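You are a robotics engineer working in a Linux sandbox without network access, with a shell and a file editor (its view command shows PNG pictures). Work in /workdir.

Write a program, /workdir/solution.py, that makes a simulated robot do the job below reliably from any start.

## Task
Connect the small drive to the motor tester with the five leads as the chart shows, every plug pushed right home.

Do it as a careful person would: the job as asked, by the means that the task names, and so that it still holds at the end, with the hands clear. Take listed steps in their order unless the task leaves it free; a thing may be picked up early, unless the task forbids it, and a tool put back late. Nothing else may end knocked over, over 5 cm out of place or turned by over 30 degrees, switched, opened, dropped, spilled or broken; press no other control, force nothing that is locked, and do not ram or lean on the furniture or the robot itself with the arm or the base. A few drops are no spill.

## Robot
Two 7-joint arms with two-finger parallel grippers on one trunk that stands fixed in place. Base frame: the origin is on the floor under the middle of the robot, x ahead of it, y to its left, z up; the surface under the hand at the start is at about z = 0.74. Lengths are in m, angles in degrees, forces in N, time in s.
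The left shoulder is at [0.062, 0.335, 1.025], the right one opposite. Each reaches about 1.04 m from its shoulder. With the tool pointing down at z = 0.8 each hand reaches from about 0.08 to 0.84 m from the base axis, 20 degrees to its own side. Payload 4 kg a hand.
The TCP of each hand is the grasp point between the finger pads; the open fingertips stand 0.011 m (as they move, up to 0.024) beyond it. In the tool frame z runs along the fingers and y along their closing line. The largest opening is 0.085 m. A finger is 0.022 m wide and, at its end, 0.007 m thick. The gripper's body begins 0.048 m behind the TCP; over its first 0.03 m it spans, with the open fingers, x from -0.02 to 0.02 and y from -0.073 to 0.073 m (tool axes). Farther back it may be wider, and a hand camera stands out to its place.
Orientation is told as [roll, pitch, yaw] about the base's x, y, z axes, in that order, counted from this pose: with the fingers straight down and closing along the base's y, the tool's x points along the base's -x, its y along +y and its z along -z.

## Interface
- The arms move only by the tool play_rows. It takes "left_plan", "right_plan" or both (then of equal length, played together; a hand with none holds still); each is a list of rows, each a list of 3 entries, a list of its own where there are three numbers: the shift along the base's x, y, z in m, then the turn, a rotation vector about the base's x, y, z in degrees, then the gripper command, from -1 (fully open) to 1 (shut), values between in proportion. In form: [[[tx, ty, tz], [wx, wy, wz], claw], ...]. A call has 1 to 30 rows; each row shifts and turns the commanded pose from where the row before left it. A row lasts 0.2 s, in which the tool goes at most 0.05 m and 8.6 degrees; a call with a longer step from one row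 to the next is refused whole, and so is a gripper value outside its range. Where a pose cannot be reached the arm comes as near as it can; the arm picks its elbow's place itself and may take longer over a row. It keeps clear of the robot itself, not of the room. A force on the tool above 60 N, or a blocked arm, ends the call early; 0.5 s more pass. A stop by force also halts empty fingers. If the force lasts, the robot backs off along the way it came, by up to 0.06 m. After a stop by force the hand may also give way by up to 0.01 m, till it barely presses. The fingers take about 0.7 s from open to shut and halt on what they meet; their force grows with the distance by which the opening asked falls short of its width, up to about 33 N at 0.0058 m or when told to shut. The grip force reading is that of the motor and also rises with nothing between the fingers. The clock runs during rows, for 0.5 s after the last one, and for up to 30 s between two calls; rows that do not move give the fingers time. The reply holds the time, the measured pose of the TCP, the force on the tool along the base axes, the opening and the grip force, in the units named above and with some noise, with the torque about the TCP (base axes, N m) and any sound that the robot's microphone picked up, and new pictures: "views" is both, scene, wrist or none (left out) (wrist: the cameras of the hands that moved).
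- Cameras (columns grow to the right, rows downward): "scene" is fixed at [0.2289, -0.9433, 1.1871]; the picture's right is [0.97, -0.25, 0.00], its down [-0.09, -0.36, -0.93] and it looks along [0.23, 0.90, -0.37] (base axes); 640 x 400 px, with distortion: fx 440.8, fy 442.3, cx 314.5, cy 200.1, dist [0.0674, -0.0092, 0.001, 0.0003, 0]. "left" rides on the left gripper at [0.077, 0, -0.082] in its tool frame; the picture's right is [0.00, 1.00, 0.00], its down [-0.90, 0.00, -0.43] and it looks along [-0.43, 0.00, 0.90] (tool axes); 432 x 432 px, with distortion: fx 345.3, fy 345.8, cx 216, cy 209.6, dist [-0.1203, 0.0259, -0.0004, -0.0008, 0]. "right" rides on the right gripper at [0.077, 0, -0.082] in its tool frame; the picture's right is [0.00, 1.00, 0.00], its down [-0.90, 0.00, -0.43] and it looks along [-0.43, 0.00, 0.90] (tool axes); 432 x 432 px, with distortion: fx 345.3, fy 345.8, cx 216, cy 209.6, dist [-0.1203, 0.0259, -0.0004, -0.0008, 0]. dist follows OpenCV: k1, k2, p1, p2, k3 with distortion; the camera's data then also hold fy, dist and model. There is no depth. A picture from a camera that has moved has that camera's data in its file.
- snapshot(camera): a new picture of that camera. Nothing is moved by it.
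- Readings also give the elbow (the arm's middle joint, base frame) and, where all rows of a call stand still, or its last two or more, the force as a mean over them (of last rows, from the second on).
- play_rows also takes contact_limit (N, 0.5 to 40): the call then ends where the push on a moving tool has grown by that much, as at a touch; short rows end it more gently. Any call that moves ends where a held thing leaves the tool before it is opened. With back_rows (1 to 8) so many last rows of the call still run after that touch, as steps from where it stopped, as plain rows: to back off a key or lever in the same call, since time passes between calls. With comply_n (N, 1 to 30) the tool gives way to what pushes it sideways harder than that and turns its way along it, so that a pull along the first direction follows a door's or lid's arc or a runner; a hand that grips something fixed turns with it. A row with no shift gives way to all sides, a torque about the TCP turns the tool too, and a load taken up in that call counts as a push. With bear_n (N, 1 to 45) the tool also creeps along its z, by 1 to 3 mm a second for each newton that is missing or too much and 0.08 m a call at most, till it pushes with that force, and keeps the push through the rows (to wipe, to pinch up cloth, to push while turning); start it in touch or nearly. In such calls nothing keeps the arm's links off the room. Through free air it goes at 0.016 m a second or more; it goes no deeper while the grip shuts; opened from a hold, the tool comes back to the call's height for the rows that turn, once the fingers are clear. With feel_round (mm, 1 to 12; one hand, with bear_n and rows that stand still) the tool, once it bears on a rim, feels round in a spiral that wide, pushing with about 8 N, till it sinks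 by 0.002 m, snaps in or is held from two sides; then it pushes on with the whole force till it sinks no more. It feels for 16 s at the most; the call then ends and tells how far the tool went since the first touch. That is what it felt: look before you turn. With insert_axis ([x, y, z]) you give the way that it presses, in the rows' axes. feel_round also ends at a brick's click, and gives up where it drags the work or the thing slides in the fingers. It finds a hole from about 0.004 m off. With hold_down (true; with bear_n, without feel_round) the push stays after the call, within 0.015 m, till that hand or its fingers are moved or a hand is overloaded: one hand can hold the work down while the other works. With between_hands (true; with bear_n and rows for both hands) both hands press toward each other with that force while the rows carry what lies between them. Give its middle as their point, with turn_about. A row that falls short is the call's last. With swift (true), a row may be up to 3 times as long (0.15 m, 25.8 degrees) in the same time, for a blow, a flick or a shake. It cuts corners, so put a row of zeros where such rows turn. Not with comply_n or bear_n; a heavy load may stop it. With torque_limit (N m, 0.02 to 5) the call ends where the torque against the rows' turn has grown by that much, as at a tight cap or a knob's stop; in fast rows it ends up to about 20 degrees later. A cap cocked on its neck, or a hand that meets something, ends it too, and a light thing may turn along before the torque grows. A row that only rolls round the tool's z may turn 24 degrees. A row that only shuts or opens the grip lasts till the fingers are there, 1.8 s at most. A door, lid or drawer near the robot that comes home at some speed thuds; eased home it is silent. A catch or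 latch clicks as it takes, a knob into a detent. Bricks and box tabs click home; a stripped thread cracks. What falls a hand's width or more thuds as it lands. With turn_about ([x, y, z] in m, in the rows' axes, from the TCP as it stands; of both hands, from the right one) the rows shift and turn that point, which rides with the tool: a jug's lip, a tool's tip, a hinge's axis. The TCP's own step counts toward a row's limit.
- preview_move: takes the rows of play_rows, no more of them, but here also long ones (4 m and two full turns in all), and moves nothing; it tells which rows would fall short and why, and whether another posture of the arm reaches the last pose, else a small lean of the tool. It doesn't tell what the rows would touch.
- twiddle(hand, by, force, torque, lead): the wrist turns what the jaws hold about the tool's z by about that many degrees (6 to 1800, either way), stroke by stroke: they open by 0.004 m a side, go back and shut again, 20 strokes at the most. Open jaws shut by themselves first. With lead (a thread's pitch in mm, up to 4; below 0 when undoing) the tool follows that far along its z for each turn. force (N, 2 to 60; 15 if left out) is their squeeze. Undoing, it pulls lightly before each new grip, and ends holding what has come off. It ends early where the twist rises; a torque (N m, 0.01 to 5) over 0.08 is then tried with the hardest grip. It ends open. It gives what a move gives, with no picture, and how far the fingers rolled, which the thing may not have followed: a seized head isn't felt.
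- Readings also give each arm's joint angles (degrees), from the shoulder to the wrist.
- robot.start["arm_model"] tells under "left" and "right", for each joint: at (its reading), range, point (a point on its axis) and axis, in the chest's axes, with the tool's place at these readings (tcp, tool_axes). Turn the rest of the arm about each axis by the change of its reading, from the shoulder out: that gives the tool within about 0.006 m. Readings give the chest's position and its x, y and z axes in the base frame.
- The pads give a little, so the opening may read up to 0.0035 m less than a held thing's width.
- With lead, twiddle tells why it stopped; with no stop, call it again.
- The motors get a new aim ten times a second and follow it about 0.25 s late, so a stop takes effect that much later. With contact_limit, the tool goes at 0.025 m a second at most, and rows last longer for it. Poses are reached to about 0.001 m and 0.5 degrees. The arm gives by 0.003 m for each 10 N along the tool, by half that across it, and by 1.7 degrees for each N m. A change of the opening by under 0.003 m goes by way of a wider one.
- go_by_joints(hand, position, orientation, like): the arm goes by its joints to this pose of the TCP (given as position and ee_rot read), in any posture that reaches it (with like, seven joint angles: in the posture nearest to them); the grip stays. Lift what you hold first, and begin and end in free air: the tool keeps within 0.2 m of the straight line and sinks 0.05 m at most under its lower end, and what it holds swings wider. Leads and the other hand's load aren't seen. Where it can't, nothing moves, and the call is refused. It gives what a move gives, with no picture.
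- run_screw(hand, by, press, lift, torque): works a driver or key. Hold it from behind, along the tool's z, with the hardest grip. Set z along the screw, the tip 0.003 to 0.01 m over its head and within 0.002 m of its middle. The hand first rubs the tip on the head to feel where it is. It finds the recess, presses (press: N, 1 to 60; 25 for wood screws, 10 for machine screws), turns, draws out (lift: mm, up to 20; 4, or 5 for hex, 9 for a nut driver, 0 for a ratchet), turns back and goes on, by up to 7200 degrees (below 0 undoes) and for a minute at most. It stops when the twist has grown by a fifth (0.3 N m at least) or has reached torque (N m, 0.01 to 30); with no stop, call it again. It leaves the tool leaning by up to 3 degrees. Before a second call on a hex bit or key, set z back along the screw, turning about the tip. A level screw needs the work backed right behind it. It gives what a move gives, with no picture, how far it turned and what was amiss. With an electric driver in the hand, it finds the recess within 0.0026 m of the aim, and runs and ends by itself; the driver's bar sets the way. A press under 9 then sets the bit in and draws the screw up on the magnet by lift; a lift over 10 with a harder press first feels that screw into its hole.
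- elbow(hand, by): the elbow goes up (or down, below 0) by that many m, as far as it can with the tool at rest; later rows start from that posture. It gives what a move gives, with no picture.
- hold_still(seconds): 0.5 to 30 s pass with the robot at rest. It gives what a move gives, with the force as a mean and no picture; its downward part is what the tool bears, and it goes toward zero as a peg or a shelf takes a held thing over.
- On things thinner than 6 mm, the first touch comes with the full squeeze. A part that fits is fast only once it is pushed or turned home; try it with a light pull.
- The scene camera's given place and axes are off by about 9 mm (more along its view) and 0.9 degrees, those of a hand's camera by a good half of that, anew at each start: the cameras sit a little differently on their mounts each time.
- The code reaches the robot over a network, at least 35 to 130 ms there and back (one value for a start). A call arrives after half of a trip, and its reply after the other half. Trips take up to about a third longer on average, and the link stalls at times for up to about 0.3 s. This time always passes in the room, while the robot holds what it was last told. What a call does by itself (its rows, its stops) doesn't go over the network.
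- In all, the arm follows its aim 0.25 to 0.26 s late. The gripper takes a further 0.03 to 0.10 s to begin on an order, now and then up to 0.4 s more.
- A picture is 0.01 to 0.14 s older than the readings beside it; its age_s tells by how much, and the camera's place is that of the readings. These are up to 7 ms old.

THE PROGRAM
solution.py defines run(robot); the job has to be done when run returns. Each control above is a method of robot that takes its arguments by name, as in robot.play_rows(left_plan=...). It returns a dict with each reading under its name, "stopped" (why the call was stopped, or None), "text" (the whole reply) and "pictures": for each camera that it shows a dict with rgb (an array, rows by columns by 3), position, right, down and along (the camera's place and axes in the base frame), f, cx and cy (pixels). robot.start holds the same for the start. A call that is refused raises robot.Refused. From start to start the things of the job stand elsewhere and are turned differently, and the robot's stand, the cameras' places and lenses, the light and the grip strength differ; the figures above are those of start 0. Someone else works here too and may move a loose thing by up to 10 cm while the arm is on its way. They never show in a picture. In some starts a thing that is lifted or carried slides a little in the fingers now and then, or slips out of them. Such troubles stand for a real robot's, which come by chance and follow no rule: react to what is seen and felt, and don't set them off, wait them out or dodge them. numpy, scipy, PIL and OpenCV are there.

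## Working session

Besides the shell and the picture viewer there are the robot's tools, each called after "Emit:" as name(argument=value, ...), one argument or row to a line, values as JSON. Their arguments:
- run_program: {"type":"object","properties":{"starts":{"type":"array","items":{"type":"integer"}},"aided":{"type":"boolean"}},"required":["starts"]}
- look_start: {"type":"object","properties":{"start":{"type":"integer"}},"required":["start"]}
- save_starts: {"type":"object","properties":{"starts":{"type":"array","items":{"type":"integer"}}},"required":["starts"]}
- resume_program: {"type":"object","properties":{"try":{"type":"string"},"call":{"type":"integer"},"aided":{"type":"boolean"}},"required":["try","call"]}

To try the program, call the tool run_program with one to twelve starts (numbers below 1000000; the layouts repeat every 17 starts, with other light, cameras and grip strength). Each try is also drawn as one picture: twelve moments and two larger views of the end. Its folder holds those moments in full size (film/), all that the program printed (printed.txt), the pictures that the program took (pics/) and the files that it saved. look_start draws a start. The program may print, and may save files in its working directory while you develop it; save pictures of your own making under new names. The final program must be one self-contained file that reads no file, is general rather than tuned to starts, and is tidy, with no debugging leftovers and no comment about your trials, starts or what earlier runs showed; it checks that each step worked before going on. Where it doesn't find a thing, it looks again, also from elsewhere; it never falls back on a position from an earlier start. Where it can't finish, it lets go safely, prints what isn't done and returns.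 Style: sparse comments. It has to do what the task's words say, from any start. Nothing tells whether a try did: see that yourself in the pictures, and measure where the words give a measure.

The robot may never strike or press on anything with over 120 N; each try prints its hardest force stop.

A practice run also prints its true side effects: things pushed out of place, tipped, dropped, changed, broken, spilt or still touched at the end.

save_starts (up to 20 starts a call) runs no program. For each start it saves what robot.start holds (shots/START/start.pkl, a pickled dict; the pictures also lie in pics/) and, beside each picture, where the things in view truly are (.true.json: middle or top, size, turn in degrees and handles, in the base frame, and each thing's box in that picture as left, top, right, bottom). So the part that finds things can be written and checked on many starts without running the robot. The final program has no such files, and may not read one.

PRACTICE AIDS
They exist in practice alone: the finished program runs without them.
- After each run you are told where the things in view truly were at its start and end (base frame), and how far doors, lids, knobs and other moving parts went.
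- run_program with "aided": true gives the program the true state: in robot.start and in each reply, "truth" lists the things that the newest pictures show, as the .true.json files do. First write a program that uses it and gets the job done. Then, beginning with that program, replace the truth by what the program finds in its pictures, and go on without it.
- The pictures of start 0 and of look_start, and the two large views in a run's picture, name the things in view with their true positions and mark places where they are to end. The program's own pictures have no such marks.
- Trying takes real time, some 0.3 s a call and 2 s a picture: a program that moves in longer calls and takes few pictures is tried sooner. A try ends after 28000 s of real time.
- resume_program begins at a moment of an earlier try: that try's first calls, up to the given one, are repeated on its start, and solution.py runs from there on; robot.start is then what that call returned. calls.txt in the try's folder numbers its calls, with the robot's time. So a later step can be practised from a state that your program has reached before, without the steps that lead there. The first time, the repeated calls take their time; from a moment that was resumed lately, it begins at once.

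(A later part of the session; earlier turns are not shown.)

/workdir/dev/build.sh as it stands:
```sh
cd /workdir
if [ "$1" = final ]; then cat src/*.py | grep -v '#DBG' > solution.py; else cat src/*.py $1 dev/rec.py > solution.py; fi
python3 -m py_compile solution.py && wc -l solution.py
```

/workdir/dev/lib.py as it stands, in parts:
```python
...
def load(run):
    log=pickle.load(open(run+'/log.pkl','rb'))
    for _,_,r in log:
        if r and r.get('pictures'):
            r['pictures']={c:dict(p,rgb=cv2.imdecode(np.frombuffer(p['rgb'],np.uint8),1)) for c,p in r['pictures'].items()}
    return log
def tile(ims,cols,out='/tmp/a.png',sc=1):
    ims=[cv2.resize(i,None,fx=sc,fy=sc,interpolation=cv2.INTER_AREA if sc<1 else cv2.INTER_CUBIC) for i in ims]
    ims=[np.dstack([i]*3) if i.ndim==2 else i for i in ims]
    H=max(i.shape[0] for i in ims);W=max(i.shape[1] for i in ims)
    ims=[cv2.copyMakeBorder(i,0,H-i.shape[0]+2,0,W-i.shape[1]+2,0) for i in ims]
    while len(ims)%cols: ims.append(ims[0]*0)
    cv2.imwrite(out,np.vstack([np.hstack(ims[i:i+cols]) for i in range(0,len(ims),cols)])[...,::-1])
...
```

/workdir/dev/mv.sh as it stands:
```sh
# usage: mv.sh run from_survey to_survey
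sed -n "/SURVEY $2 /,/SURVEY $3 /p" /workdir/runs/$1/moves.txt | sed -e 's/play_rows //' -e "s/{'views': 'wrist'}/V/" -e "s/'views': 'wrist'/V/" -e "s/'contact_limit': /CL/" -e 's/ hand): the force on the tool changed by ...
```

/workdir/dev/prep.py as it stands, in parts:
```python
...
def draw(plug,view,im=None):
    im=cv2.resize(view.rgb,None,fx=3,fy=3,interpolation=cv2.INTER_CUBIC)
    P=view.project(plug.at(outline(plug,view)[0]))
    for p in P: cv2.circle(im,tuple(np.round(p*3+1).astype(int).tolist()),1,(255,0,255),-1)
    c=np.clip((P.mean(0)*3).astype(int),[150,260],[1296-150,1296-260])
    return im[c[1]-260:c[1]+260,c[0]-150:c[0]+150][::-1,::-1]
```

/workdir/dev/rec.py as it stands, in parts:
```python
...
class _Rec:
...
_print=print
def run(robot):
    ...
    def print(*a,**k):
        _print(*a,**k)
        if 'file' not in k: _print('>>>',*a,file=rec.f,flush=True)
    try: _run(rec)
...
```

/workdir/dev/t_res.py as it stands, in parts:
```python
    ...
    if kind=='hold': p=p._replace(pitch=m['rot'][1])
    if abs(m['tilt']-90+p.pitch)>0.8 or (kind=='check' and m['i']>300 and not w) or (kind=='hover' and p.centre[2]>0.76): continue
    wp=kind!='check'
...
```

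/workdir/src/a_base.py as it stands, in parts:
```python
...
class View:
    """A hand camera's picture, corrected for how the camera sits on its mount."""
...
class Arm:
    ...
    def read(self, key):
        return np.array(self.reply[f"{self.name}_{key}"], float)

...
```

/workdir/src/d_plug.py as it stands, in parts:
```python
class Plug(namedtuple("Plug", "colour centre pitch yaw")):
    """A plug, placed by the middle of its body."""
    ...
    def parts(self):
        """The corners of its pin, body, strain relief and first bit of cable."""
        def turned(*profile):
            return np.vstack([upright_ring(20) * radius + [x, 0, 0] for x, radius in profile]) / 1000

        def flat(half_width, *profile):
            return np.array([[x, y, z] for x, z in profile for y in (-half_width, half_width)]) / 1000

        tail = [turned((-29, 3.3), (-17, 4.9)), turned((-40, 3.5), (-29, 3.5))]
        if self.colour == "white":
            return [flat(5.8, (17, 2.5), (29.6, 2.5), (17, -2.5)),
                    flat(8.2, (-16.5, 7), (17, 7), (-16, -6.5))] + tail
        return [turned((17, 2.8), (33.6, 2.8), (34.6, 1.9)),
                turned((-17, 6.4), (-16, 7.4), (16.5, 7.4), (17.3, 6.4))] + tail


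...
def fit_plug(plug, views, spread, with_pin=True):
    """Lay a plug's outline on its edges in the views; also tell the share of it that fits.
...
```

Emit:
run_program(
  starts=[1,4,6,15],
  aided=true,
)

```text
start 1: the program ran to its end; ended at 541 s after 266 calls; force stops 0; side effects: none; picture: runs/009_start1/film.png
truly, at the start (base frame, m): blue lead middle [0.323, -0.088, 0.743]; blue plug middle [0.31, 0.193, 0.747], turned 1.0 degrees; blue plug middle [0.339, -0.37, 0.747], turned -177.0 degrees; white lead middle [0.291, 0.027, 0.743]; white plug middle [0.303, 0.307, 0.747], turned -3.0 degrees; white plug middle [0.279, -0.252, 0.747], turned 178.0 degrees; red lead middle [0.468, 0.104, 0.743]; red plug middle [0.424, 0.382, 0.747], turned 4.0 degrees; red plug middle [0.516, -0.174, 0.747], turned -171.0 degrees; green lead middle [0.444, 0.007, 0.744]; green plug middle [0.505, 0.277, 0.747], turned -28.0 degrees; green plug middle [0.435, -0.274, 0.747], turned 179.0 degrees; yellow lead middle [0.523, -0.068, 0.743]; yellow plug middle [0.517, 0.214, 0.747], turned 1.0 degrees; yellow plug middle [0.529, -0.35, 0.747], turned -179.0 degrees; wiring chart middle [0.843, 0.0, 0.963], turned -90.0 degrees
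truly, at the end (base frame, m): blue lead middle [0.408, 0.023, 0.77]; blue plug middle [0.546, 0.15, 0.796], turned -90.0 degrees; blue plug middle [0.546, -0.105, 0.796], turned -90.0 degrees; white lead middle [0.415, -0.087, 0.77]; white plug middle [0.543, 0.06, 0.797], turned -90.0 degrees; white plug middle [0.544, -0.24, 0.796], turned -90.0 degrees; red lead middle [0.44, 0.047, 0.768]; red plug middle [0.546, 0.24, 0.796], turned -90.0 degrees; red plug middle [0.546, -0.15, 0.796], turned -90.0 degrees; green lead middle [0.402, 0.018, 0.764]; green plug middle [0.546, 0.105, 0.796], turned -90.0 degrees; green plug middle [0.546, -0.06, 0.796], turned -90.0 degrees; yellow lead middle [0.44, -0.001, 0.767]; yellow plug middle [0.546, 0.195, 0.796], turned -90.0 degrees; yellow plug middle [0.546, -0.195, 0.796], turned -90.0 degrees
 []  
order ('white', 'blue') 0.21
next ('white', 1) [ 0.3071 -0.2279  0.7468] -58
inspect [1.5 1.5] [0.97 0.96 0.83 0.83] [err [-0.6 -1.2 -0.5] dyaw -0.3 pitch 3.2 tilt 90]
way_in 0.005454545454545455 0.0
hold 0.7142857142857143 was [ 0.0044  0.     -0.0176] 0.0 [err [-1.   0.2  0.1] dyaw -0.1 pitch -0.3 tilt 90] now [err [ 0.3 -0.4 -2. ] dyaw -0.1 pitch -4.0 tilt 90]
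slid px 2.0
depth 0.006463809065414529
short 2.9465538095144184e-05
SURVEY 15 edge 0.316 missing []  
order ('blue',) 0
next ('blue', 1) [ 0.3371 -0.3669  0.7468] -90
inspect [1.49 1.45] [1.   1.   0.57 0.57] [err [ 0.4 -1.6  0.8] dyaw 0.5 pitch 0.7 tilt 90]
way_in 0.0 0.0
hold 0.7162162162162162 was [ 0.0036 -0.     -0.0171] 0.0 [err [ 0.3  0.4 -0.5] dyaw 0.1 pitch 0.0 tilt 90] now [err [-0.5 -0.2 -0.8] dyaw -0.0 pitch -2.4 tilt 90]
slid px 3.5
depth 0.007318265504769427
short -0.0018995310372572904
SURVEY 16 edge 0.316 missing []  
order ('blue',) 0
next ('blue', 0) [0.3131 0.2251 0.7468] 64
inspect [1.49 1.49] [0.99 0.99 0.57 0.57] [err [-0.3  0.4  1.6] dyaw -0.2 pitch 0.4 tilt 90]
way_in 0.0 0.0
hold 0.7162162162162162 was [ 0.0041 -0.     -0.0186] 0.0 [err [-0.3 -0.3 -0.6] dyaw -0.1 pitch -0.1 tilt 90] now [err [ 0.8  0.3 -0.6] dyaw 0.2 pitch -3.4 tilt 90]
slid px 5.5
depth 0.003857047038914519
depth 0.0157800355770291
short -0.002024819659273966
check ('red', 0) (array([ 0.0002,  0.    , -0.0002]), '[err [-0.7  0.7  0.6] dyaw 0.1 pitch 0.1 tilt 90]')
check ('yellow', 0) (array([ 0.0001, -0.0001, -0.0002]), '[err [-0.7  0.6  0.6] dyaw 0.2 pitch 0.1 tilt 90]')
check ('green', 0) (array([ 0.0002, -0.0003, -0.0001]), '[err [-0.5  0.4  0.7] dyaw 0.0 pitch 0.0 tilt 90]')
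check ('blue', 0) (array([ 0.0003, -0.0003,  0.    ]), '[err [-0.5  0.3  0.8] dyaw 0.1 pitch 0.0 tilt 89]')
check ('white', 0) (array([-0.0011, -0.0009, -0.0005]), '[err [-1.3 -0.2 -0.7] dyaw 0.2 pitch 0.2 tilt 89]')
check ('red', 1) (array([-0.0001, -0.0002, -0.0001]), '[err [-1.  -0.7 -0.3] dyaw 0.1 pitch 0.0 tilt 90]')
check ('yellow', 1) (array([-0.    , -0.0001, -0.0002]), '[err [-0.9 -0.6 -0.3] dyaw -0.1 pitch -0.0 tilt 90]')
check ('green', 1) (array([-0.0001,  0.    , -0.    ]), '[err [-1.3 -0.4 -0.2] dyaw 0.3 pitch 0.0 tilt 90]')
check ('blue', 1) (array([ 0.0001,  0.0001, -0.0001]), '[err [-1.  -0.4 -0.3] dyaw 0.0 pitch 0.0 tilt 90]')
check ('white', 1) (array([-0.0008, -0.0002, -0.0008]), '[err [-2.1 -0.7 -0.9] dyaw -0.2 pitch 0.1 tilt 90]')
All five leads are connected as the chart shows, and every plug is home.

start 4: the program ran to its end; ended at 601 s after 281 calls; force stops 0; side effects: none; picture: runs/009_start4/film.png
truly, at the start (base frame, m): blue lead middle [0.24, 0.005, 0.743]; blue plug middle [0.234, 0.287, 0.747], turned 1.0 degrees; blue plug middle [0.245, -0.277, 0.747], turned -179.0 degrees; white lead middle [0.31, 0.163, 0.743]; white plug middle [0.3, 0.442, 0.747], turned 2.0 degrees; white plug middle [0.32, -0.117, 0.747], turned -178.0 degrees; red lead middle [0.44, -0.051, 0.743]; red plug middle [0.465, 0.229, 0.747], turned -5.0 degrees; red plug middle [0.419, -0.331, 0.747], turned 176.0 degrees; green lead middle [0.449, -0.043, 0.744]; green plug middle [0.403, 0.235, 0.747], turned 7.0 degrees; green plug middle [0.49, -0.321, 0.747], turned -175.0 degrees; yellow lead middle [0.38, 0.09, 0.743]; yellow plug middle [0.389, 0.371, 0.747], turned -2.0 degrees; yellow plug middle [0.371, -0.192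, 0.747], turned 178.0 degrees; wiring chart middle [0.793, 0.05, 0.963], turned -90.0 degrees
truly, at the end (base frame, m): blue lead middle [0.359, 0.075, 0.765]; blue plug middle [0.496, 0.2, 0.796], turned -90.0 degrees; blue plug middle [0.496, -0.055, 0.796], turned -90.0 degrees; white lead middle [0.366, -0.036, 0.768]; white plug middle [0.493, 0.11, 0.796], turned -90.0 degrees; white plug middle [0.493, -0.19, 0.796], turned -90.0 degrees; red lead middle [0.396, 0.084, 0.767]; red plug middle [0.496, 0.29, 0.796], turned 91.0 degrees; red plug middle [0.496, -0.1, 0.796], turned -90.0 degrees; green lead middle [0.419, 0.019, 0.763]; green plug middle [0.496, 0.155, 0.796], turned 90.0 degrees; green plug middle [0.496, -0.01, 0.796], turned -90.0 degrees; yellow lead middle [0.39, 0.049, 0.769]; yellow plug middle [0.496, 0.245, 0.796], turned -90.0 degrees; yellow plug middle [0.496, -0.145, 0.796], turned -90.0 degrees
0.0 [err [ 0.8 -0.3  0.3] dyaw -0.3 pitch 0.4 tilt 93] now [err [ 1.9 -1.2 -2.7] dyaw -0.5 pitch -7.1 tilt 93]
slid px 3.9
depth 0.0019367728776277797
depth 0.012282764703886447
short -0.001904249797036255
check ('red', 0) (array([-0.005 , -0.0006, -0.0006]), '[err [ 0.6 -0.3  0.5] dyaw -0.2 pitch -0.2 tilt 91]')
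short 0.0007301303293179087
check ('yellow', 0) (array([ 0.0001, -0.    , -0.0004]), '[err [-0.3  0.1  0.7] dyaw -0.2 pitch 0.1 tilt 91]')
check ('green', 0) (array([ 0.0003, -0.0004, -0.0002]), '[err [-0.2 -0.2  1. ] dyaw 0.1 pitch -0.1 tilt 90]')
check ('blue', 0) (array([ 0.0005, -0.0002, -0.0002]), '[err [0. 0. 1.] dyaw -0.3 pitch 0.0 tilt 90]')
check ('white', 0) (array([-0.0008, -0.0006, -0.0006]), '[err [-0.8 -0.5  0.5] dyaw -1.1 pitch -0.2 tilt 91]')
check ('red', 1) (array([ 0.0002, -0.0002, -0.0001]), '[err [ 0.7 -0.7  0.4] dyaw -0.3 pitch 0.0 tilt 90]')
check ('yellow', 1) (array([ 0.0002, -0.0002,  0.    ]), '[err [ 0.6 -0.8  0.5] dyaw -0.3 pitch -0.1 tilt 90]')
check ('green', 1) (array([ 0.0002, -0.0001, -0.0001]), '[err [ 0.9 -0.6  0.4] dyaw -0.1 pitch 0.0 tilt 91]')
check ('blue', 1) (array([ 0.0003, -0.0004, -0.0001]), '[err [ 0.9 -0.9  0.4] dyaw 0.2 pitch 0.0 tilt 90]')
check ('white', 1) (array([-0.0007, -0.0002, -0.0001]), '[err [ 0.1 -0.7  0.3] dyaw -0.1 pitch 0.5 tilt 89]')
check ('red', 0) (array([ 0.    , -0.0004, -0.0003]), '[err [-0.4 -0.2  0.8] dyaw -0.2 pitch -0.2 tilt 91]')
check ('yellow', 0) (array([-0.0001,  0.    , -0.0001]), '[err [-0.5  0.2  1. ] dyaw -0.2 pitch 0.0 tilt 91]')
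check ('green', 0) (array([ 0.0001, -0.0002,  0.0001]), '[err [-0.3 -0.1  1.2] dyaw 0.2 pitch -0.0 tilt 90]')
check ('blue', 0) (array([ 0.0003, -0.    ,  0.    ]), '[err [-0.2  0.1  1.1] dyaw -0.1 pitch 0.0 tilt 90]')
check ('white', 0) (array([-0.0009, -0.0005, -0.0006]), '[err [-0.9 -0.4  0.5] dyaw -1.0 pitch -0.1 tilt 91]')
check ('red', 1) (array([ 0.0003, -0.0002, -0.0003]), '[err [ 0.8 -0.7  0.1] dyaw -0.4 pitch 0.1 tilt 90]')
check ('yellow', 1) (array([ 0.    , -0.0003, -0.0001]), '[err [ 0.4 -0.8  0.4] dyaw -0.2 pitch -0.0 tilt 90]')
check ('green', 1) (array([ 0.0002, -0.    , -0.0002]), '[err [ 0.9 -0.5  0.3] dyaw -0.1 pitch -0.0 tilt 91]')
check ('blue', 1) (array([ 0.0002, -0.0003, -0.0002]), '[err [ 0.8 -0.8  0.2] dyaw 0.3 pitch -0.1 tilt 90]')
check ('white', 1) (array([-0.0008, -0.0006, -0.0007]), '[err [ 0.  -1.1 -0.3] dyaw -0.4 pitch -0.1 tilt 89]')
All five leads are connected as the chart shows, and every plug is home.

start 6: the program ran to its end; ended at 681 s after 328 calls; force stops 0; side effects: none; picture: runs/009_start6/film.png
truly, at the start (base frame, m): blue lead middle [0.334, 0.004, 0.743]; blue plug middle [0.322, 0.286, 0.747], turned 2.0 degrees; blue plug middle [0.346, -0.278, 0.747], turned -178.0 degrees; white lead middle [0.542, -0.092, 0.744]; white plug middle [0.585, 0.181, 0.747], turned 3.0 degrees; white plug middle [0.469, -0.36, 0.747], turned 169.0 degrees; red lead middle [0.514, 0.133, 0.746]; red plug middle [0.508, 0.412, 0.747], turned -5.0 degrees; red plug middle [0.574, -0.142, 0.748], turned -170.0 degrees; green lead middle [0.517, 0.081, 0.743]; green plug middle [0.584, 0.352, 0.747], turned -8.0 degrees; green plug middle [0.483, -0.191, 0.747], turned -170.0 degrees; yellow lead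 middle [0.52, 0.071, 0.747]; yellow plug middle [0.484, 0.35, 0.747], turned 5.0 degrees; yellow plug middle [0.554, -0.205, 0.748], turned 176.0 degrees
truly, at the end (base frame, m): blue lead middle [0.457, 0.073, 0.77]; blue plug middle [0.594, 0.2, 0.796], turned -90.0 degrees; blue plug middle [0.596, -0.055, 0.796], turned -90.0 degrees; white lead middle [0.467, -0.039, 0.766]; white plug middle [0.593, 0.11, 0.797], turned -90.0 degrees; white plug middle [0.593, -0.19, 0.797], turned -90.0 degrees; red lead middle [0.493, 0.096, 0.765]; red plug middle [0.596, 0.29, 0.796], turned -89.0 degrees; red plug middle [0.596, -0.1, 0.796], turned -90.0 degrees; green lead middle [0.454, 0.087, 0.77]; green plug middle [0.596, 0.155, 0.796], turned -90.0 degrees; green plug middle [0.596, -0.01, 0.796], turned -108.0 degrees; yellow lead middle [0.487, 0.05, 0.776]; yellow plug middle [0.596, 0.245, 0.796], turned -90.0 degrees; yellow plug middle [0.596, -0.145, 0.796], turned -90.0 degrees
ite', 0) [0.5255 0.1269 0.7472] 60
inspect [1.5 1.5] [0.91 0.91 0.82 0.81] [err [-1.1  0.4  0.9] dyaw 0.5 pitch 4.5 tilt 90]
way_in 0.0 0.0
hold 0.8695652173913043 was [ 0.0033 -0.     -0.0176] 4.470866647578622 [err [-0.6 -0.2 -0.1] dyaw -0.6 pitch -0.0 tilt 95] now [err [ 0.7 -0.1 -1.2] dyaw -0.1 pitch -7.8 tilt 95]
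slid px 8.3
depth 0.0027458891944617293
depth 0.010672313884081588
short 0.0006091700844851333
SURVEY 21 edge 0.316 missing []  
order ('blue',) 0
next ('blue', 1) [ 0.3465 -0.2751  0.7472] -86
inspect [1.45 1.39] [1.   1.   0.56 0.56] [err [ 0.6 -1.3  0.4] dyaw 0.7 pitch 0.3 tilt 90]
way_in 0.0 0.0
hold 0.7297297297297297 was [ 0.0025 -0.     -0.017 ] 0.0 [err [ 1.2  0.1 -0.3] dyaw 0.3 pitch -0.2 tilt 90] now [err [-0.1 -0.5 -0.6] dyaw 0.3 pitch -2.5 tilt 90]
slid px 5.0
depth 0.0028173184239309746
depth 0.012270853908537124
short 0.004522365490217541
short -0.0008813671207240879
SURVEY 22 edge 0.316 missing []  
order ('blue',) 0
next ('blue', 0) [0.3225 0.3029 0.7472] 80
inspect [1.33 1.39] [0.99 0.99 0.57 0.57] [err [0.2 0.1 1.7] dyaw 0.1 pitch 0.2 tilt 90]
way_in 0.0 0.0
hold 0.6891891891891891 was [ 0.0038  0.     -0.0176] 0.0 [err [ 0.8 -0.1 -0.7] dyaw -0.6 pitch 0.1 tilt 90] now [err [ 1.3  0.1 -0.4] dyaw -0.1 pitch -2.7 tilt 90]
slid px 4.7
depth 0.006375889894633064
short 0.0006928988706556838
check ('red', 0) (array([ 0.0002, -0.0003, -0.0003]), '[err [-0.1  0.1  0.6] dyaw -0.3 pitch -0.1 tilt 90]')
check ('yellow', 0) (array([ 0.0004, -0.0003, -0.0002]), '[err [0.2 0.1 0.6] dyaw 0.4 pitch -0.0 tilt 90]')
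check ('green', 0) (array([ 0.0004, -0.0003, -0.0002]), '[err [0.5 0.1 0.6] dyaw -0.1 pitch -0.0 tilt 90]')
check ('blue', 0) (array([-0.0009, -0.0004, -0.    ]), '[err [ 1.1 -0.   0.8] dyaw 0.2 pitch 0.1 tilt 89]')
check ('white', 0) (array([-0.0006, -0.0013, -0.0007]), '[err [ 0.1 -1.  -0.9] dyaw 1.0 pitch 0.4 tilt 88]')
check ('red', 1) (array([ 0.0006,  0.0001, -0.0004]), '[err [-0.3 -0.5  0.2] dyaw -0.1 pitch 0.1 tilt 90]')
check ('yellow', 1) (array([ 0.0005, -0.0001, -0.0003]), '[err [-0.2 -0.6  0.2] dyaw -0.4 pitch 0.1 tilt 90]')
check ('green', 1) (array([ 0.0005,  0.0002, -0.0002]), '[err [-0.8 -0.3  0.4] dyaw 18.1 pitch 0.0 tilt 90]')
check ('blue', 1) (array([ 0.0007,  0.0002, -0.0002]), '[err [-0.4 -0.4  0.3] dyaw 0.1 pitch 0.0 tilt 90]')
check ('white', 1) (array([-0.0005, -0.0002, -0.0005]), '[err [-0.6 -0.8 -0.9] dyaw 0.5 pitch 0.4 tilt 88]')
All five leads are connected as the chart shows, and every plug is home.

start 15: the program ran to its end; ended at 516 s after 249 calls; force stops 0; side effects: none; picture: runs/009_start15/film.png
truly, at the start (base frame, m): blue lead middle [0.474, -0.011, 0.744]; blue plug middle [0.426, 0.266, 0.747], turned 10.0 degrees; blue plug middle [0.519, -0.289, 0.748], turned -175.0 degrees; white lead middle [0.54, -0.066, 0.743]; white plug middle [0.596, 0.206, 0.747], turned -10.0 degrees; white plug middle [0.47, -0.335, 0.747], turned 168.0 degrees; red lead middle [0.505, -0.009, 0.745]; red plug middle [0.487, 0.271, 0.747], turned 4.0 degrees; red plug middle [0.562, -0.283, 0.747], turned -159.0 degrees; green lead middle [0.556, -0.112, 0.75]; green plug middle [0.566, 0.158, 0.748], turned 14.0 degrees; green plug middle [0.551, -0.377, 0.749], turned -151.0 degrees; yellow lead middle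 [0.637, -0.063, 0.743]; yellow plug middle [0.64, 0.219, 0.747], turned -1.0 degrees; yellow plug middle [0.633, -0.345, 0.747], turned 179.0 degrees
truly, at the end (base frame, m): blue lead middle [0.517, -0.105, 0.765]; blue plug middle [0.646, 0.05, 0.796], turned -90.0 degrees; blue plug middle [0.646, -0.205, 0.796], turned -90.0 degrees; white lead middle [0.531, -0.164, 0.764]; white plug middle [0.643, -0.04, 0.796], turned -91.0 degrees; white plug middle [0.644, -0.339, 0.796], turned -90.0 degrees; red lead middle [0.54, -0.054, 0.768]; red plug middle [0.646, 0.14, 0.796], turned -89.0 degrees; red plug middle [0.646, -0.25, 0.796], turned 6.0 degrees; green lead middle [0.506, -0.11, 0.768]; green plug middle [0.646, 0.005, 0.796], turned -90.0 degrees; green plug middle [0.646, -0.16, 0.796], turned -90.0 degrees; yellow lead middle [0.54, -0.106, 0.766]; yellow plug middle [0.646, 0.095, 0.796], turned -89.0 degrees; yellow plug middle [0.646, -0.295, 0.796], turned -90.0 degrees
.001140232480144724
SURVEY 12 edge 0.316 missing []  
order ('white', 'yellow') -0.05
next ('white', 1) [ 0.4514 -0.3912  0.7469] -90
inspect [1.5 1.5] [1.   1.   0.8  0.83] [err [-1.2 -0.8  0.4] dyaw -0.3 pitch 2.8 tilt 90]
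way_in 0.0 0.0
hold 0.6857142857142857 was [ 0.0039  0.     -0.0181] 0.0 [err [-2.   0.5 -0.7] dyaw -0.2 pitch 0.1 tilt 90] now [err [-1.3  0.9 -2.3] dyaw -0.3 pitch -4.1 tilt 90]
slid px 2.3
depth 0.006031972206483608
short 0.00016055810232225125
SURVEY 13 edge 0.316 missing []  
order ('yellow',) 0
next ('yellow', 1) [ 0.5694 -0.4332  0.7469] -98
inspect [1.5 1.5] [1.   1.   0.9  0.91] [err [-0.5 -1.1 -1.2] dyaw 0.5 pitch 0.2 tilt 90]
way_in 0.0 0.0
hold 0.7066666666666667 was [ 0.0045  0.     -0.018 ] 0.0 [err [-0.1 -0.1 -0.3] dyaw 0.7 pitch -0.2 tilt 91] now [err [ 0.   0.3 -1.1] dyaw 0.5 pitch -3.2 tilt 91]
slid px 2.3
depth 0.0068454993229020615
short -0.0007874818907164793
SURVEY 14 edge 0.316 missing []  
order ('yellow',) 0
next ('yellow', 0) [0.5124 0.0938 0.7469] 144
inspect [1.4  1.42] [0.95 0.95 0.86 0.85] [err [ 0.  -0.6  0.5] dyaw -0.4 pitch 0.5 tilt 90]
way_in 0.0 0.0
hold 0.7763157894736842 was [ 0.0042 -0.     -0.0186] 0.0 [err [-0.   0.4 -0.5] dyaw -0.1 pitch 0.1 tilt 90] now [err [0.8 0.9 0. ] dyaw 0.4 pitch -2.9 tilt 90]
slid px 5.9
depth 0.006018063480166381
short -0.0006554738788268621
check ('red', 0) (array([ 0.0002, -0.0002, -0.0003]), '[err [0.  0.5 0.6] dyaw -0.4 pitch -0.0 tilt 90]')
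check ('yellow', 0) (array([ 0.0002, -0.0003, -0.0002]), '[err [0.1 0.4 0.8] dyaw -0.6 pitch 0.0 tilt 89]')
check ('green', 0) (array([ 0.0002, -0.0003, -0.0002]), '[err [0.1 0.4 0.8] dyaw 0.0 pitch 0.0 tilt 90]')
check ('blue', 0) (array([ 0.0003, -0.0004, -0.0001]), '[err [0.2 0.3 0.8] dyaw 0.2 pitch -0.0 tilt 90]')
check ('white', 0) (array([-0.0007, -0.0008, -0.0008]), '[err [-0.2 -0.1  0.1] dyaw 1.0 pitch 0.4 tilt 89]')
check ('red', 1) (array([0.0003, 0.0001, 0.0002]), '[err [-0.8  1.   0.1] dyaw 83.6 pitch 0.1 tilt 90]')
check ('yellow', 1) (array([ 0.0004, -0.0001,  0.0001]), '[err [-0.8  0.8  0.1] dyaw -0.2 pitch 0.1 tilt 90]')
check ('green', 1) (array([0.0003, 0.    , 0.0002]), '[err [-0.7  0.9  0.1] dyaw 0.2 pitch -0.0 tilt 90]')
check ('blue', 1) (array([ 0.0004, -0.0001,  0.0002]), '[err [-0.7  0.8  0.1] dyaw 0.1 pitch 0.1 tilt 90]')
check ('white', 1) (array([-0.0003, -0.0001, -0.001 ]), '[err [-2.  -0.2 -1.1] dyaw -0.7 pitch 0.3 tilt 90]')
All five leads are connected as the chart shows, and every plug is home.
```

```bash
cd /workdir; python3 - <<'E'
s=open('dev/rec.py').read()
s=s.replace("""        _print(*a,**k)
        if 'file' not in k:""","""        if 'file' in k or str(a[0])[0].isupper() and a[0]!='SURVEY': _print(*a,**k)
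        if 'file' not in k:""")
open('dev/rec.py','w').write(s)
E
cat > dev/sum.py <<'E'
import sys,re
# one line per round
for run in sys.argv[1:]:
    print('==',run); out=''
    for l in open(run+'/moves.txt'):
        if l.startswith('>>> '):
            w=l[4:].split(); t=l[4:].strip()
            if w[0]=='SURVEY':
                print(out); out=w[1]+(' '+re.sub(r"[\[\]'(),]|array",'',t[t.index('missing'):]).replace('missing','miss') if 'missing []' not in t or 'BAD' in t else '')
            elif w[0]=='next': out+=' '+re.sub(r"[(',)]",'',w[1]+w[2])
            elif w[0]=='drag': out+=' DRAG %.1f'%float(t.split('cost ')[1].split()[0])
            elif w[0]=='way_in': out+=' w%.2f/%.2f'%(float(w[1]),float(w[2])) if float(w[1])+float(w[2])>0.01 else ''
            elif w[0] in('depth','short'): out+=' %s%.1f'%(w[0][0],float(w[1])*1000)
            elif w[0]=='hold': out+=' h%.2f'%float(w[1])
            elif w[0]=='slid': out+='/'+w[2]
            elif w[0]=='check':
                m=re.search(r'array\(\[ ?(-?[0-9.]+)',t); out+=' c'+w[1][2]+(('%.1f'%(float(m[1])*1000)) if m else 'None')
            elif w[0] in('order','inspect'): pass
            else: out+=' <'+re.sub(r'(\d\.\d{4})\d+',r'\1',t)[:70]+'>'
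        else:
            for m in re.findall(r'heard: ([a-z, ]+)',l): out+=' '+m.upper().replace('SNAP','*')
            if 'out of reach' in l: out+=' REACH'
            if 'blocked' in l: out+=' BLOCKED'
            if 'left the' in l or 'slipped' in l: out+=' LOST'
    print(out)
E
python3 dev/sum.py runs/009*
```

```text
== runs/009_start1

1 white1 DRAG 0.5
2 white0 DRAG 0.5
3 green0 DRAG 1.0
4 red1 DRAG 2.6
5 yellow0 DRAG 1.2
6 yellow1 DRAG 1.0
7 green0 h0.72/7.0 d6.7 * s-1.0
8 green1 h0.75/4.3 d6.7 * s-0.5
9 yellow1 h0.82/2.8 d6.8 * s-1.1
10 yellow0 h0.81/2.3 d6.3 * s-0.6
11 red0 h0.72/7.0 d7.4 * s-1.8
12 red1 h0.78/3.2 d6.2 * s-1.6
13 white0 h0.87/8.2 d2.8 d10.0 s2.7 * s-0.5
14 white1 h0.71/2.0 d6.5 * s0.0
15 blue1 h0.72/3.5 d7.3 * s-1.9
16 blue0 h0.72/5.5 d3.9 d15.8 * s-2.0 cr0.2 cy0.1 cg0.2 cb0.3 cw-1.1 cr-0.1 cy-0.0 cg-0.1 cb0.1 cw-0.8 <All five leads are connected as the chart shows, and every plug is hom>
== runs/009_start15

1 miss blue 1 white0 DRAG 2.8
2 yellow1 DRAG 1.2
3 yellow0 DRAG 3.3
4 green1 h0.69/1.5 d6.3 * s-0.4
5 green0 DRAG 3.3
6 green0 w0.13/0.00 h0.72/3.0 d5.5 * s-0.4
7 red0 h0.70/5.4 d7.0 s2.5 * s-2.3
8 red1 h0.69/2.5 d6.2 * s-0.1
9 blue0 h0.72/7.5 d6.7 * s-0.2
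10 blue1 h0.72/2.4 d6.6 * s-0.2
11 white0 h0.77/6.4 d5.3 * s-1.1
12 white1 h0.69/2.3 d6.0 * s0.2
13 yellow1 h0.71/2.3 d6.8 * s-0.8
14 yellow0 h0.78/5.9 d6.0 * s-0.7 cr0.2 cy0.2 cg0.2 cb0.3 cw-0.7 cr0.3 cy0.4 cg0.3 cb0.4 cw-0.3 <All five leads are connected as the chart shows, and every plug is hom>
== runs/009_start4

1 miss white 0 white 1 blue0 DRAG 1.0
2 miss white 0 white 1 blue1 DRAG 1.2
3 miss white 0 white 1 red0 DRAG 3.1
4 miss white 0 white 1 green1 DRAG 0.5
5 miss white 0 white 1 green1 h0.88/6.9 d7.0 * s-1.5
6 miss white 0 white 1 green0 h0.78/3.7 d7.0 * s-2.0
7 miss white 0 white 1 red1 h0.91/3.7 d5.3 * s-0.9
8 miss white 0 white 1 red0 w0.15/0.00 h0.86/8.0 d6.0 s4.2 s-0.9
9 miss white 0 white 1 yellow0 h0.88/3.4 d1.6 * d17.2 s-0.8
10 miss white 0 white 1 yellow1 h0.91/4.4 d6.3 * s-1.3
11 miss white 0 white 1 blue1 h0.91/2.2 d6.3 * s-1.3
12 miss white 0 white 1 blue0 h0.78/5.2 d6.5 * s-2.5
13 miss white 0 white 1
14 white0 h0.83/3.9 d5.4 * s-1.4
15 miss white 1 white1 <inspect: nothing>
16 miss white 1
17 white1 h0.82/3.9 d1.9 d12.3 * s-1.9 cr-5.0 * s0.7 cy0.1 cg0.3 cb0.5 cw-0.8 cr0.2 cy0.2 cg0.2 cb0.3 cw-0.7 cr0.0 cy-0.1 cg0.1 cb0.3 cw-0.9 cr0.3 cy0.0 cg0.2 cb0.2 cw-0.8 <All five leads are connected as the chart shows, and every plug is hom>
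== runs/009_start6

1 yellow1 DRAG 3.7
2 red1 DRAG 1.0
3 green0 DRAG 1.2
4 white0 DRAG 1.1
5 yellow0 w0.29/0.00 <pick failed 0.0016 -0.0042 0.0216 0.7759>
6 yellow0 w0.27/0.00 <pick failed 0.0008 -0.0040 0.0215 0.7757>
7 yellow0 w0.22/0.00 <pick failed -0.0003 -0.0045 0.0217 0.7762>
8 yellow0 DRAG 1.0
9 red0 h0.72/4.0 d6.7 * s-1.0
10 red1 DRAG 0.8
11 red1 DRAG 1.8
12 red1 h0.72/3.9 d6.8 * s-1.6
13 green0 h0.70/4.6 d2.2 d13.5 * s-0.0
14 white0 DRAG 3.8
15 white0 DRAG 2.4
16 green1 h0.71/5.7 d2.0 d13.5 * s-0.4
17 yellow0 h0.75/3.4 d6.1 * s0.3
18 yellow1 w0.15/0.00 h0.82/2.8 d6.4 * s-1.0
19 white1 h0.75/5.2 d6.0 * s0.4
20 white0 h0.87/8.3 d2.7 d10.7 * s0.6
21 blue1 h0.73/5.0 d2.8 d12.3 s4.5 * s-0.9
22 blue0 h0.69/4.7 d6.4 * s0.7 cr0.2 cy0.4 cg0.4 cb-0.9 cw-0.6 cr0.6 cy0.5 cg0.5 cb0.7 cw-0.5 <All five leads are connected as the chart shows, and every plug is hom>
```

```bash
cd /workdir && sh dev/mv.sh 009_start6 5 6 190; sh dev/mv.sh 009_start6 22 23 190 | head -32 | tail -16; python3 - <<'E'
import cv2,numpy as np
ims=[cv2.resize(cv2.imread(f'runs/009_start{s}/map{i:02d}.png'),None,fx=0.5,fy=0.5,interpolation=cv2.INTER_AREA)[30:230] for s,i in [(6,1),(6,2),(6,3),(6,5),(6,9),(6,10),(6,12),(6,14),(6,15),(6,16),(4,1),(4,16)]]
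cv2.imwrite('/tmp/b.png',np.vstack([np.hstack(ims[i:i+2]) for i in range(0,len(ims),2)]))
E
```

```text
>>> SURVEY 5 edge 0.316 missing []  
>>> order ('yellow', 'green', 'red', 'white', 'blue') 7.9
>>> next ('yellow', 0) [0.4905 0.3499 0.7472] 90
56 144.6 (6) V l [0.4607, 0.405, 0.879] [0.0, 11.9, 90.2] [-0.3, -0.2, -0.1] 0.0854 
57 146.4 (2) V l [0.522, 0.4038, 0.8807] [0.0, 11.9, 90.2] [0.8, -0.1, -0.1] 0.0854 
>>> inspect [1.5 1.5] [0.98 0.98 0.89 0.89] [err [-0.4  0.   1.6] dyaw -0.1 pitch -0.1 tilt 90]
>>> way_in 0.2927272727272727 0.0
58 149.1 (2)  l [0.4884, 0.3451, 0.8823] [-0.1, 0.2, 88.8] [0.5, 0.2, 0.1] 0.0216 
59 150.5 (1)  l [0.4898, 0.3453, 0.798] [0.0, -0.1, 88.8] [0.2, 0.7, 0.6] 0.0216 
60 151.5 (1) {CL5} l [0.4896, 0.3444, 0.7875] [0.0, 0.0, 88.8] [-0.6, -0.5, -0.4] 0.0216 
61 153.1 (3) {CL5} l [0.4902, 0.3429, 0.7759] [-0.1, -0.1, 88.8] [1.2, 0.8, 0.7] 0.0216 ['row 6 (left touch']
>>> pick failed 0.0016222592843352828 -0.004216218846911698 0.0216 0.7759
62 154.1 (2)  l [0.4901, 0.3429, 0.7759] [-0.1, -0.1, 88.8] [0.7, -0.3, 0.1] 0.0254 
63 155.7 (2)  l [0.4911, 0.3442, 0.8795] [-0.2, -0.1, 88.8] [-0.7, 0.7, -1.3] 0.0254 
64 159.0 (3)  l [0.4179, 0.289, 1.148] [0.1, 2.8, 3.2] [-0.6, 0.2, 0.7] 0.0846 
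65 snapshot None (1)  ['taken']
66 snapshot None (1)  ['taken']
>>> SURVEY 6 edge 0.316 missing []  
>>> slid px 4.7
317 660.5 (2) {CL4} l [0.5681, 0.1987, 0.8136] [-0.2, 2.6, -0.1] [-0.3, 0.0, 0.0] 0.0152 
318 661.8 (3) {CL6} l [0.578, 0.2001, 0.8152] [0.1, 3.1, -0.2] [-3.4, -0.6, 0.8] 0.0152 
>>> depth 0.006375889894633064
319 664.0 (4) {CL20} l [0.5889, 0.2002, 0.8148] [0.1, 3.0, -0.2] [2.1, -1.4, -1.3] 0.0148 ['heard: snap', 'row 8 (left touch']
>>> short 0.0006928988706556838
320 665.1 (1)  l [0.5875, 0.2001, 0.8147] [0.1, 3.0, 0.3] [0.1, -0.1, 0.3] 0.0236 
321 666.3 (1)  l [0.5842, 0.1997, 0.8354] [0.1, 3.0, 0.3] [0.1, -0.4, -0.4] 0.0236 
322 667.3 (1)  l [0.5831, 0.1999, 0.8784] [0.1, 3.0, 0.3] [0.2, 0.2, -1.1] 0.0236 
323 669.0 (3) V l [0.5847, 0.2208, 0.9506] [0.1, -0.1, -0.1] [0.4, -1.1, 0.3] 0.0851 
324 670.8 (2) V l [0.582, 0.1783, 0.95] [0.0, 0.0, 0.3] [-1.5, -0.5, -0.4] 0.0851 
>>> check ('red', 0) (array([ 0.0002, -0.0003, -0.0003]), '[err [-0.1  0.1  0.6] dyaw -0.3 pitch -0.1 tilt 90]')
>>> check ('yellow', 0) (array([ 0.0004, -0.0003, -0.0002]), '[err [0.2 0.1 0.6] dyaw 0.4 pitch -0.0 tilt 90]')
>>> check ('green', 0) (array([ 0.0004, -0.0003, -0.0002]), '[err [0.5 0.1 0.6] dyaw -0.1 pitch -0.0 tilt 90]')
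>>> check ('blue', 0) (array([-0.0009, -0.0004, -0.    ]), '[err [ 1.1 -0.   0.8] dyaw 0.2 pitch 0.1 tilt 89]')
>>> check ('white', 0) (array([-0.0006, -0.0013, -0.0007]), '[err [ 0.1 -1.  -0.9] dyaw 1.0 pitch 0.4 tilt 88]')
```

View /tmp/b.png

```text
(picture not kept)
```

```bash
cd /workdir; grep -n "SURVEY 1 " -B3 runs/009_start4/moves.txt | cut -c1-100; python3 dev/lib.py runs/009_start4 20 24 2 1; grep -h "CL20\|'contact_limit': 2[08]}" runs/009*/moves.txt | sed -E 's/.*\] (\[[^]]*\]) 0\.01.*\] \[(.*)/\1 \2/' | cut -c1-60 | column -c 200
```

```text
21-21 play_rows 53.2 (2)  r [0.3201, -0.1862, 1.1532] [-0.1, 2.9, -2.8] [-0.3, -0.3, -0.1] 0.0852 [-
22-22 snapshot None (1)  ['taken']
23-23 snapshot None (1)  ['taken']
24:>>> SURVEY 1 edge 0.34 missing [('white', 0), ('white', 1)]  bash: column: command not found
```

View /tmp/a.png

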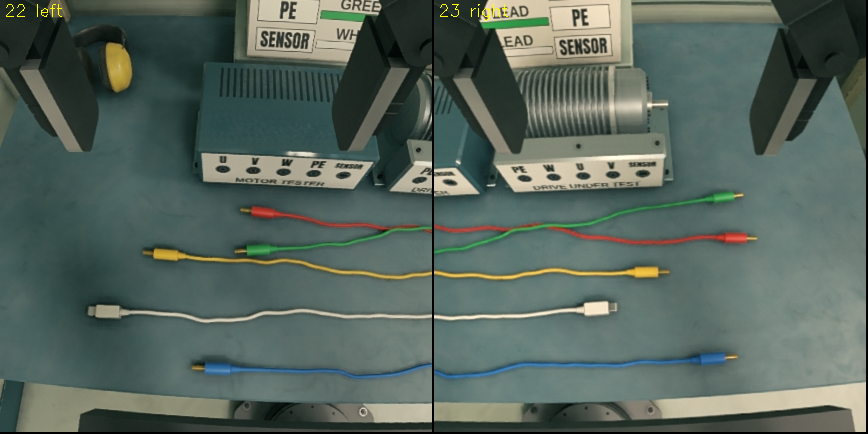

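```bash
cd /workdir && rm dev/set_008*; python3 dev/mkset.py runs/009* && python3 dev/t_res.py && cat > dev/t_hold.py <<'E'
exec(open('/workdir/dev/prep.py').read())
S=[s for f in sorted(glob.glob('dev/set_009*')) for s in pickle.load(open(f,'rb')) if s[0]=='hold']
ims=[]
for kind,p,V,m in [S[i] for i in (0,4,6,7,12,16)]:
    v=View(*V[0]); p=Plug(*p)._replace(pitch=m['rot'][1])
    q,sh=fit_plug(p,[v],[.001,.001,0,0,1]); ims.append(draw(q,v))
tile(ims,6)
E
python3 dev/t_hold.py
```

```text
runs/009_start1 Counter({'hover': 10, 'hold': 10, 'check': 10})
runs/009_start15 Counter({'hover': 10, 'hold': 10, 'check': 10})
runs/009_start4 Counter({'check': 20, 'hover': 11, 'hold': 10})
runs/009_start6 Counter({'hover': 13, 'hold': 10, 'check': 10})
('check', False, 'body', 'front') 512 0.1
('check', False, 'body', 'rear') 182 0.07
('check', False, 'body', 'side') 2201 -0.21
('check', False, 'relief', 'side') 578 -0.01
('check', True, 'body', 'front') 144 0.02
('check', True, 'body', 'rear') 96 -0.65
('check', True, 'body', 'side') 607 -0.34
('check', True, 'relief', 'side') 181 -0.35
('hold', False, 'body', 'front') 84 0.17
('hold', False, 'body', 'rear') 67 0.41
('hold', False, 'body', 'side') 476 -0.18
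('hold', False, 'pin', 'front') 79 0.22
('hold', False, 'pin', 'side') 231 -0.03
('hold', False, 'relief', 'side') 160 0.05
('hold', True, 'body', 'front') 24 -0.52
('hold', True, 'body', 'rear') 28 0.37
('hold', True, 'body', 'side') 209 -0.07
('hold', True, 'pin', 'front') 49 0.39
('hold', True, 'pin', 'side') 33 0.17
('hold', True, 'relief', 'side') 56 0.09
('hover', False, 'body', 'front') 341 -0.07
('hover', False, 'body', 'rear') 180 -0.16
('hover', False, 'body', 'side') 2550 -0.18
('hover', False, 'pin', 'front') 222 -0.21
('hover', False, 'pin', 'side') 1296 -0.47
('hover', False, 'relief', 'side') 847 -0.08
('hover', True, 'body', 'front') 70 0.07
('hover', True, 'body', 'rear') 103 -0.63
('hover', True, 'body', 'side') 577 -0.11
('hover', True, 'pin', 'front') 111 -0.54
('hover', True, 'pin', 'rear') 12 -0.07
('hover', True, 'pin', 'side') 210 -0.25
('hover', True, 'relief', 'front') 13 -0.15
('hover', True, 'relief', 'rear') 13 -0.87
('hover', True, 'relief', 'side') 194 -0.14
('check', False) 28 mean [ 0.02  0.01 -0.1  -0.07 -0.   -0.06  0.97] sd [0.22 0.17 0.38 0.42 0.17 0.52 0.14] minshare 0.26
('check', True) 8 mean [ 0.16 -0.2  -0.49  0.19 -0.16 -0.59  0.93] sd [0.13 0.1  0.24 0.43 0.2  0.27 0.02] minshare 0.9
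('hold', False) 21 mean [ 0.05 -0.01 -0.65 -2.46 -0.01  0.85  0.74] sd [1.4  0.05 1.5  0.72 0.15 1.25 0.15] minshare 0.1
('hold', True) 7 mean [ 0.67 -0.04 -1.8  -3.86 -0.09  0.22  0.79] sd [0.48 0.05 0.62 0.65 0.09 0.56 0.07] minshare 0.67
('hover', False) 31 mean [-0.05  0.    0.73  0.57  0.02  0.39  1.  ] sd [0.07 0.04 0.87 0.82 0.15 0.87 0.01] minshare 0.96
('hover', True) 8 mean [ 0.   -0.03  0.22  2.53  0.02 -1.1   0.96] sd [0.13 0.1  0.89 1.62 0.07 0.8  0.03] minshare 0.91
```

View /tmp/a.png

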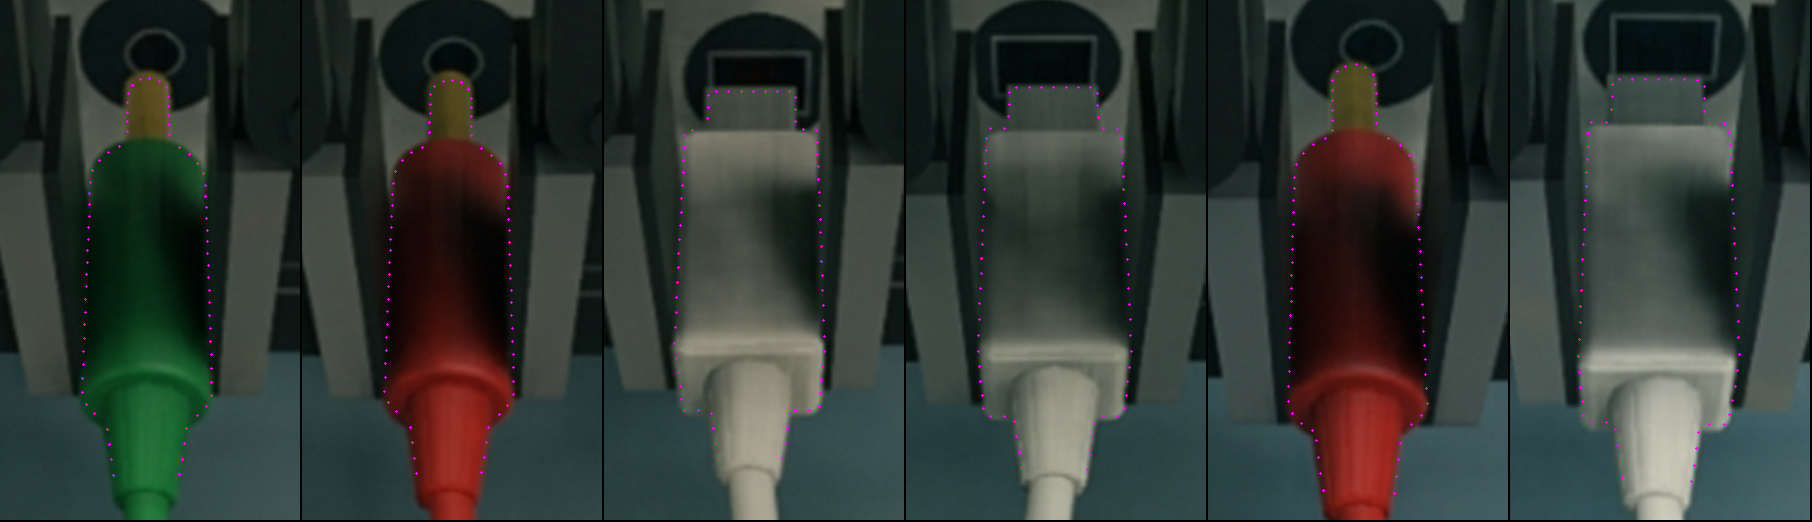

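```bash
cd /workdir && python3 - <<'E'
f='src/d_plug.py'; s=open(f).read()
s=s.replace('''[flat(5.8, (17, 2.5), (29.6, 2.5), (17, -2.5)),
                    flat(8.2, (-16.5, 7), (17, 7), (-16, -6.5))]''','''[flat(5.8, (17, 3), (29.6, 3), (17, -3)),
                    flat(8.2, (-16.5, 6.7), (16.6, 6.7), (-16.5, -6.9))]''')
s=s.replace('''[turned((17, 2.8), (33.6, 2.8), (34.6, 1.9)),
                turned((-17, 6.4), (-16, 7.4), (16.5, 7.4), (17.3, 6.4))]''','''[turned((17, 2.7), (34.2, 2.7), (34.8, 2.2)),
                turned((-17, 6.9), (-16.6, 7.4), (16.7, 7.4), (17.1, 7))]''')
open(f,'w').write(s)
E
sed -i "s/if abs(m\['tilt'\]-90+p.pitch)>0.8/if (kind!='hover' and abs(p.yaw)>5) or abs(m['tilt']-90+p.pitch)>0.8/" dev/t_res.py; python3 dev/t_res.py q
```

```text
('check', False) 27 mean [ 0.07  0.01 -0.17 -0.05 -0.02 -0.13  1.  ] sd [0.17 0.1  0.35 0.48 0.16 0.55 0.  ] minshare 1.0
('check', True) 8 mean [ 0.22 -0.24 -0.54  0.11 -0.18 -0.59  0.93] sd [0.13 0.13 0.2  0.34 0.3  0.27 0.02] minshare 0.89
('hold', False) 20 mean [ 0.81 -0.   -1.21 -1.56  0.01 -0.26  0.77] sd [0.49 0.04 0.61 0.56 0.07 0.64 0.06] minshare 0.69
('hold', True) 7 mean [ 0.73 -0.02 -1.22 -1.36 -0.   -0.51  0.78] sd [0.66 0.06 0.9  0.8  0.09 0.64 0.08] minshare 0.67
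('hover', False) 31 mean [-0.01  0.    0.63  1.22  0.02 -0.12  1.  ] sd [0.08 0.04 0.83 0.9  0.15 1.04 0.01] minshare 0.95
('hover', True) 8 mean [ 0.02 -0.02  0.31  3.01 -0.08 -1.26  0.98] sd [0.16 0.04 0.76 0.85 0.19 0.78 0.03] minshare 0.9
```

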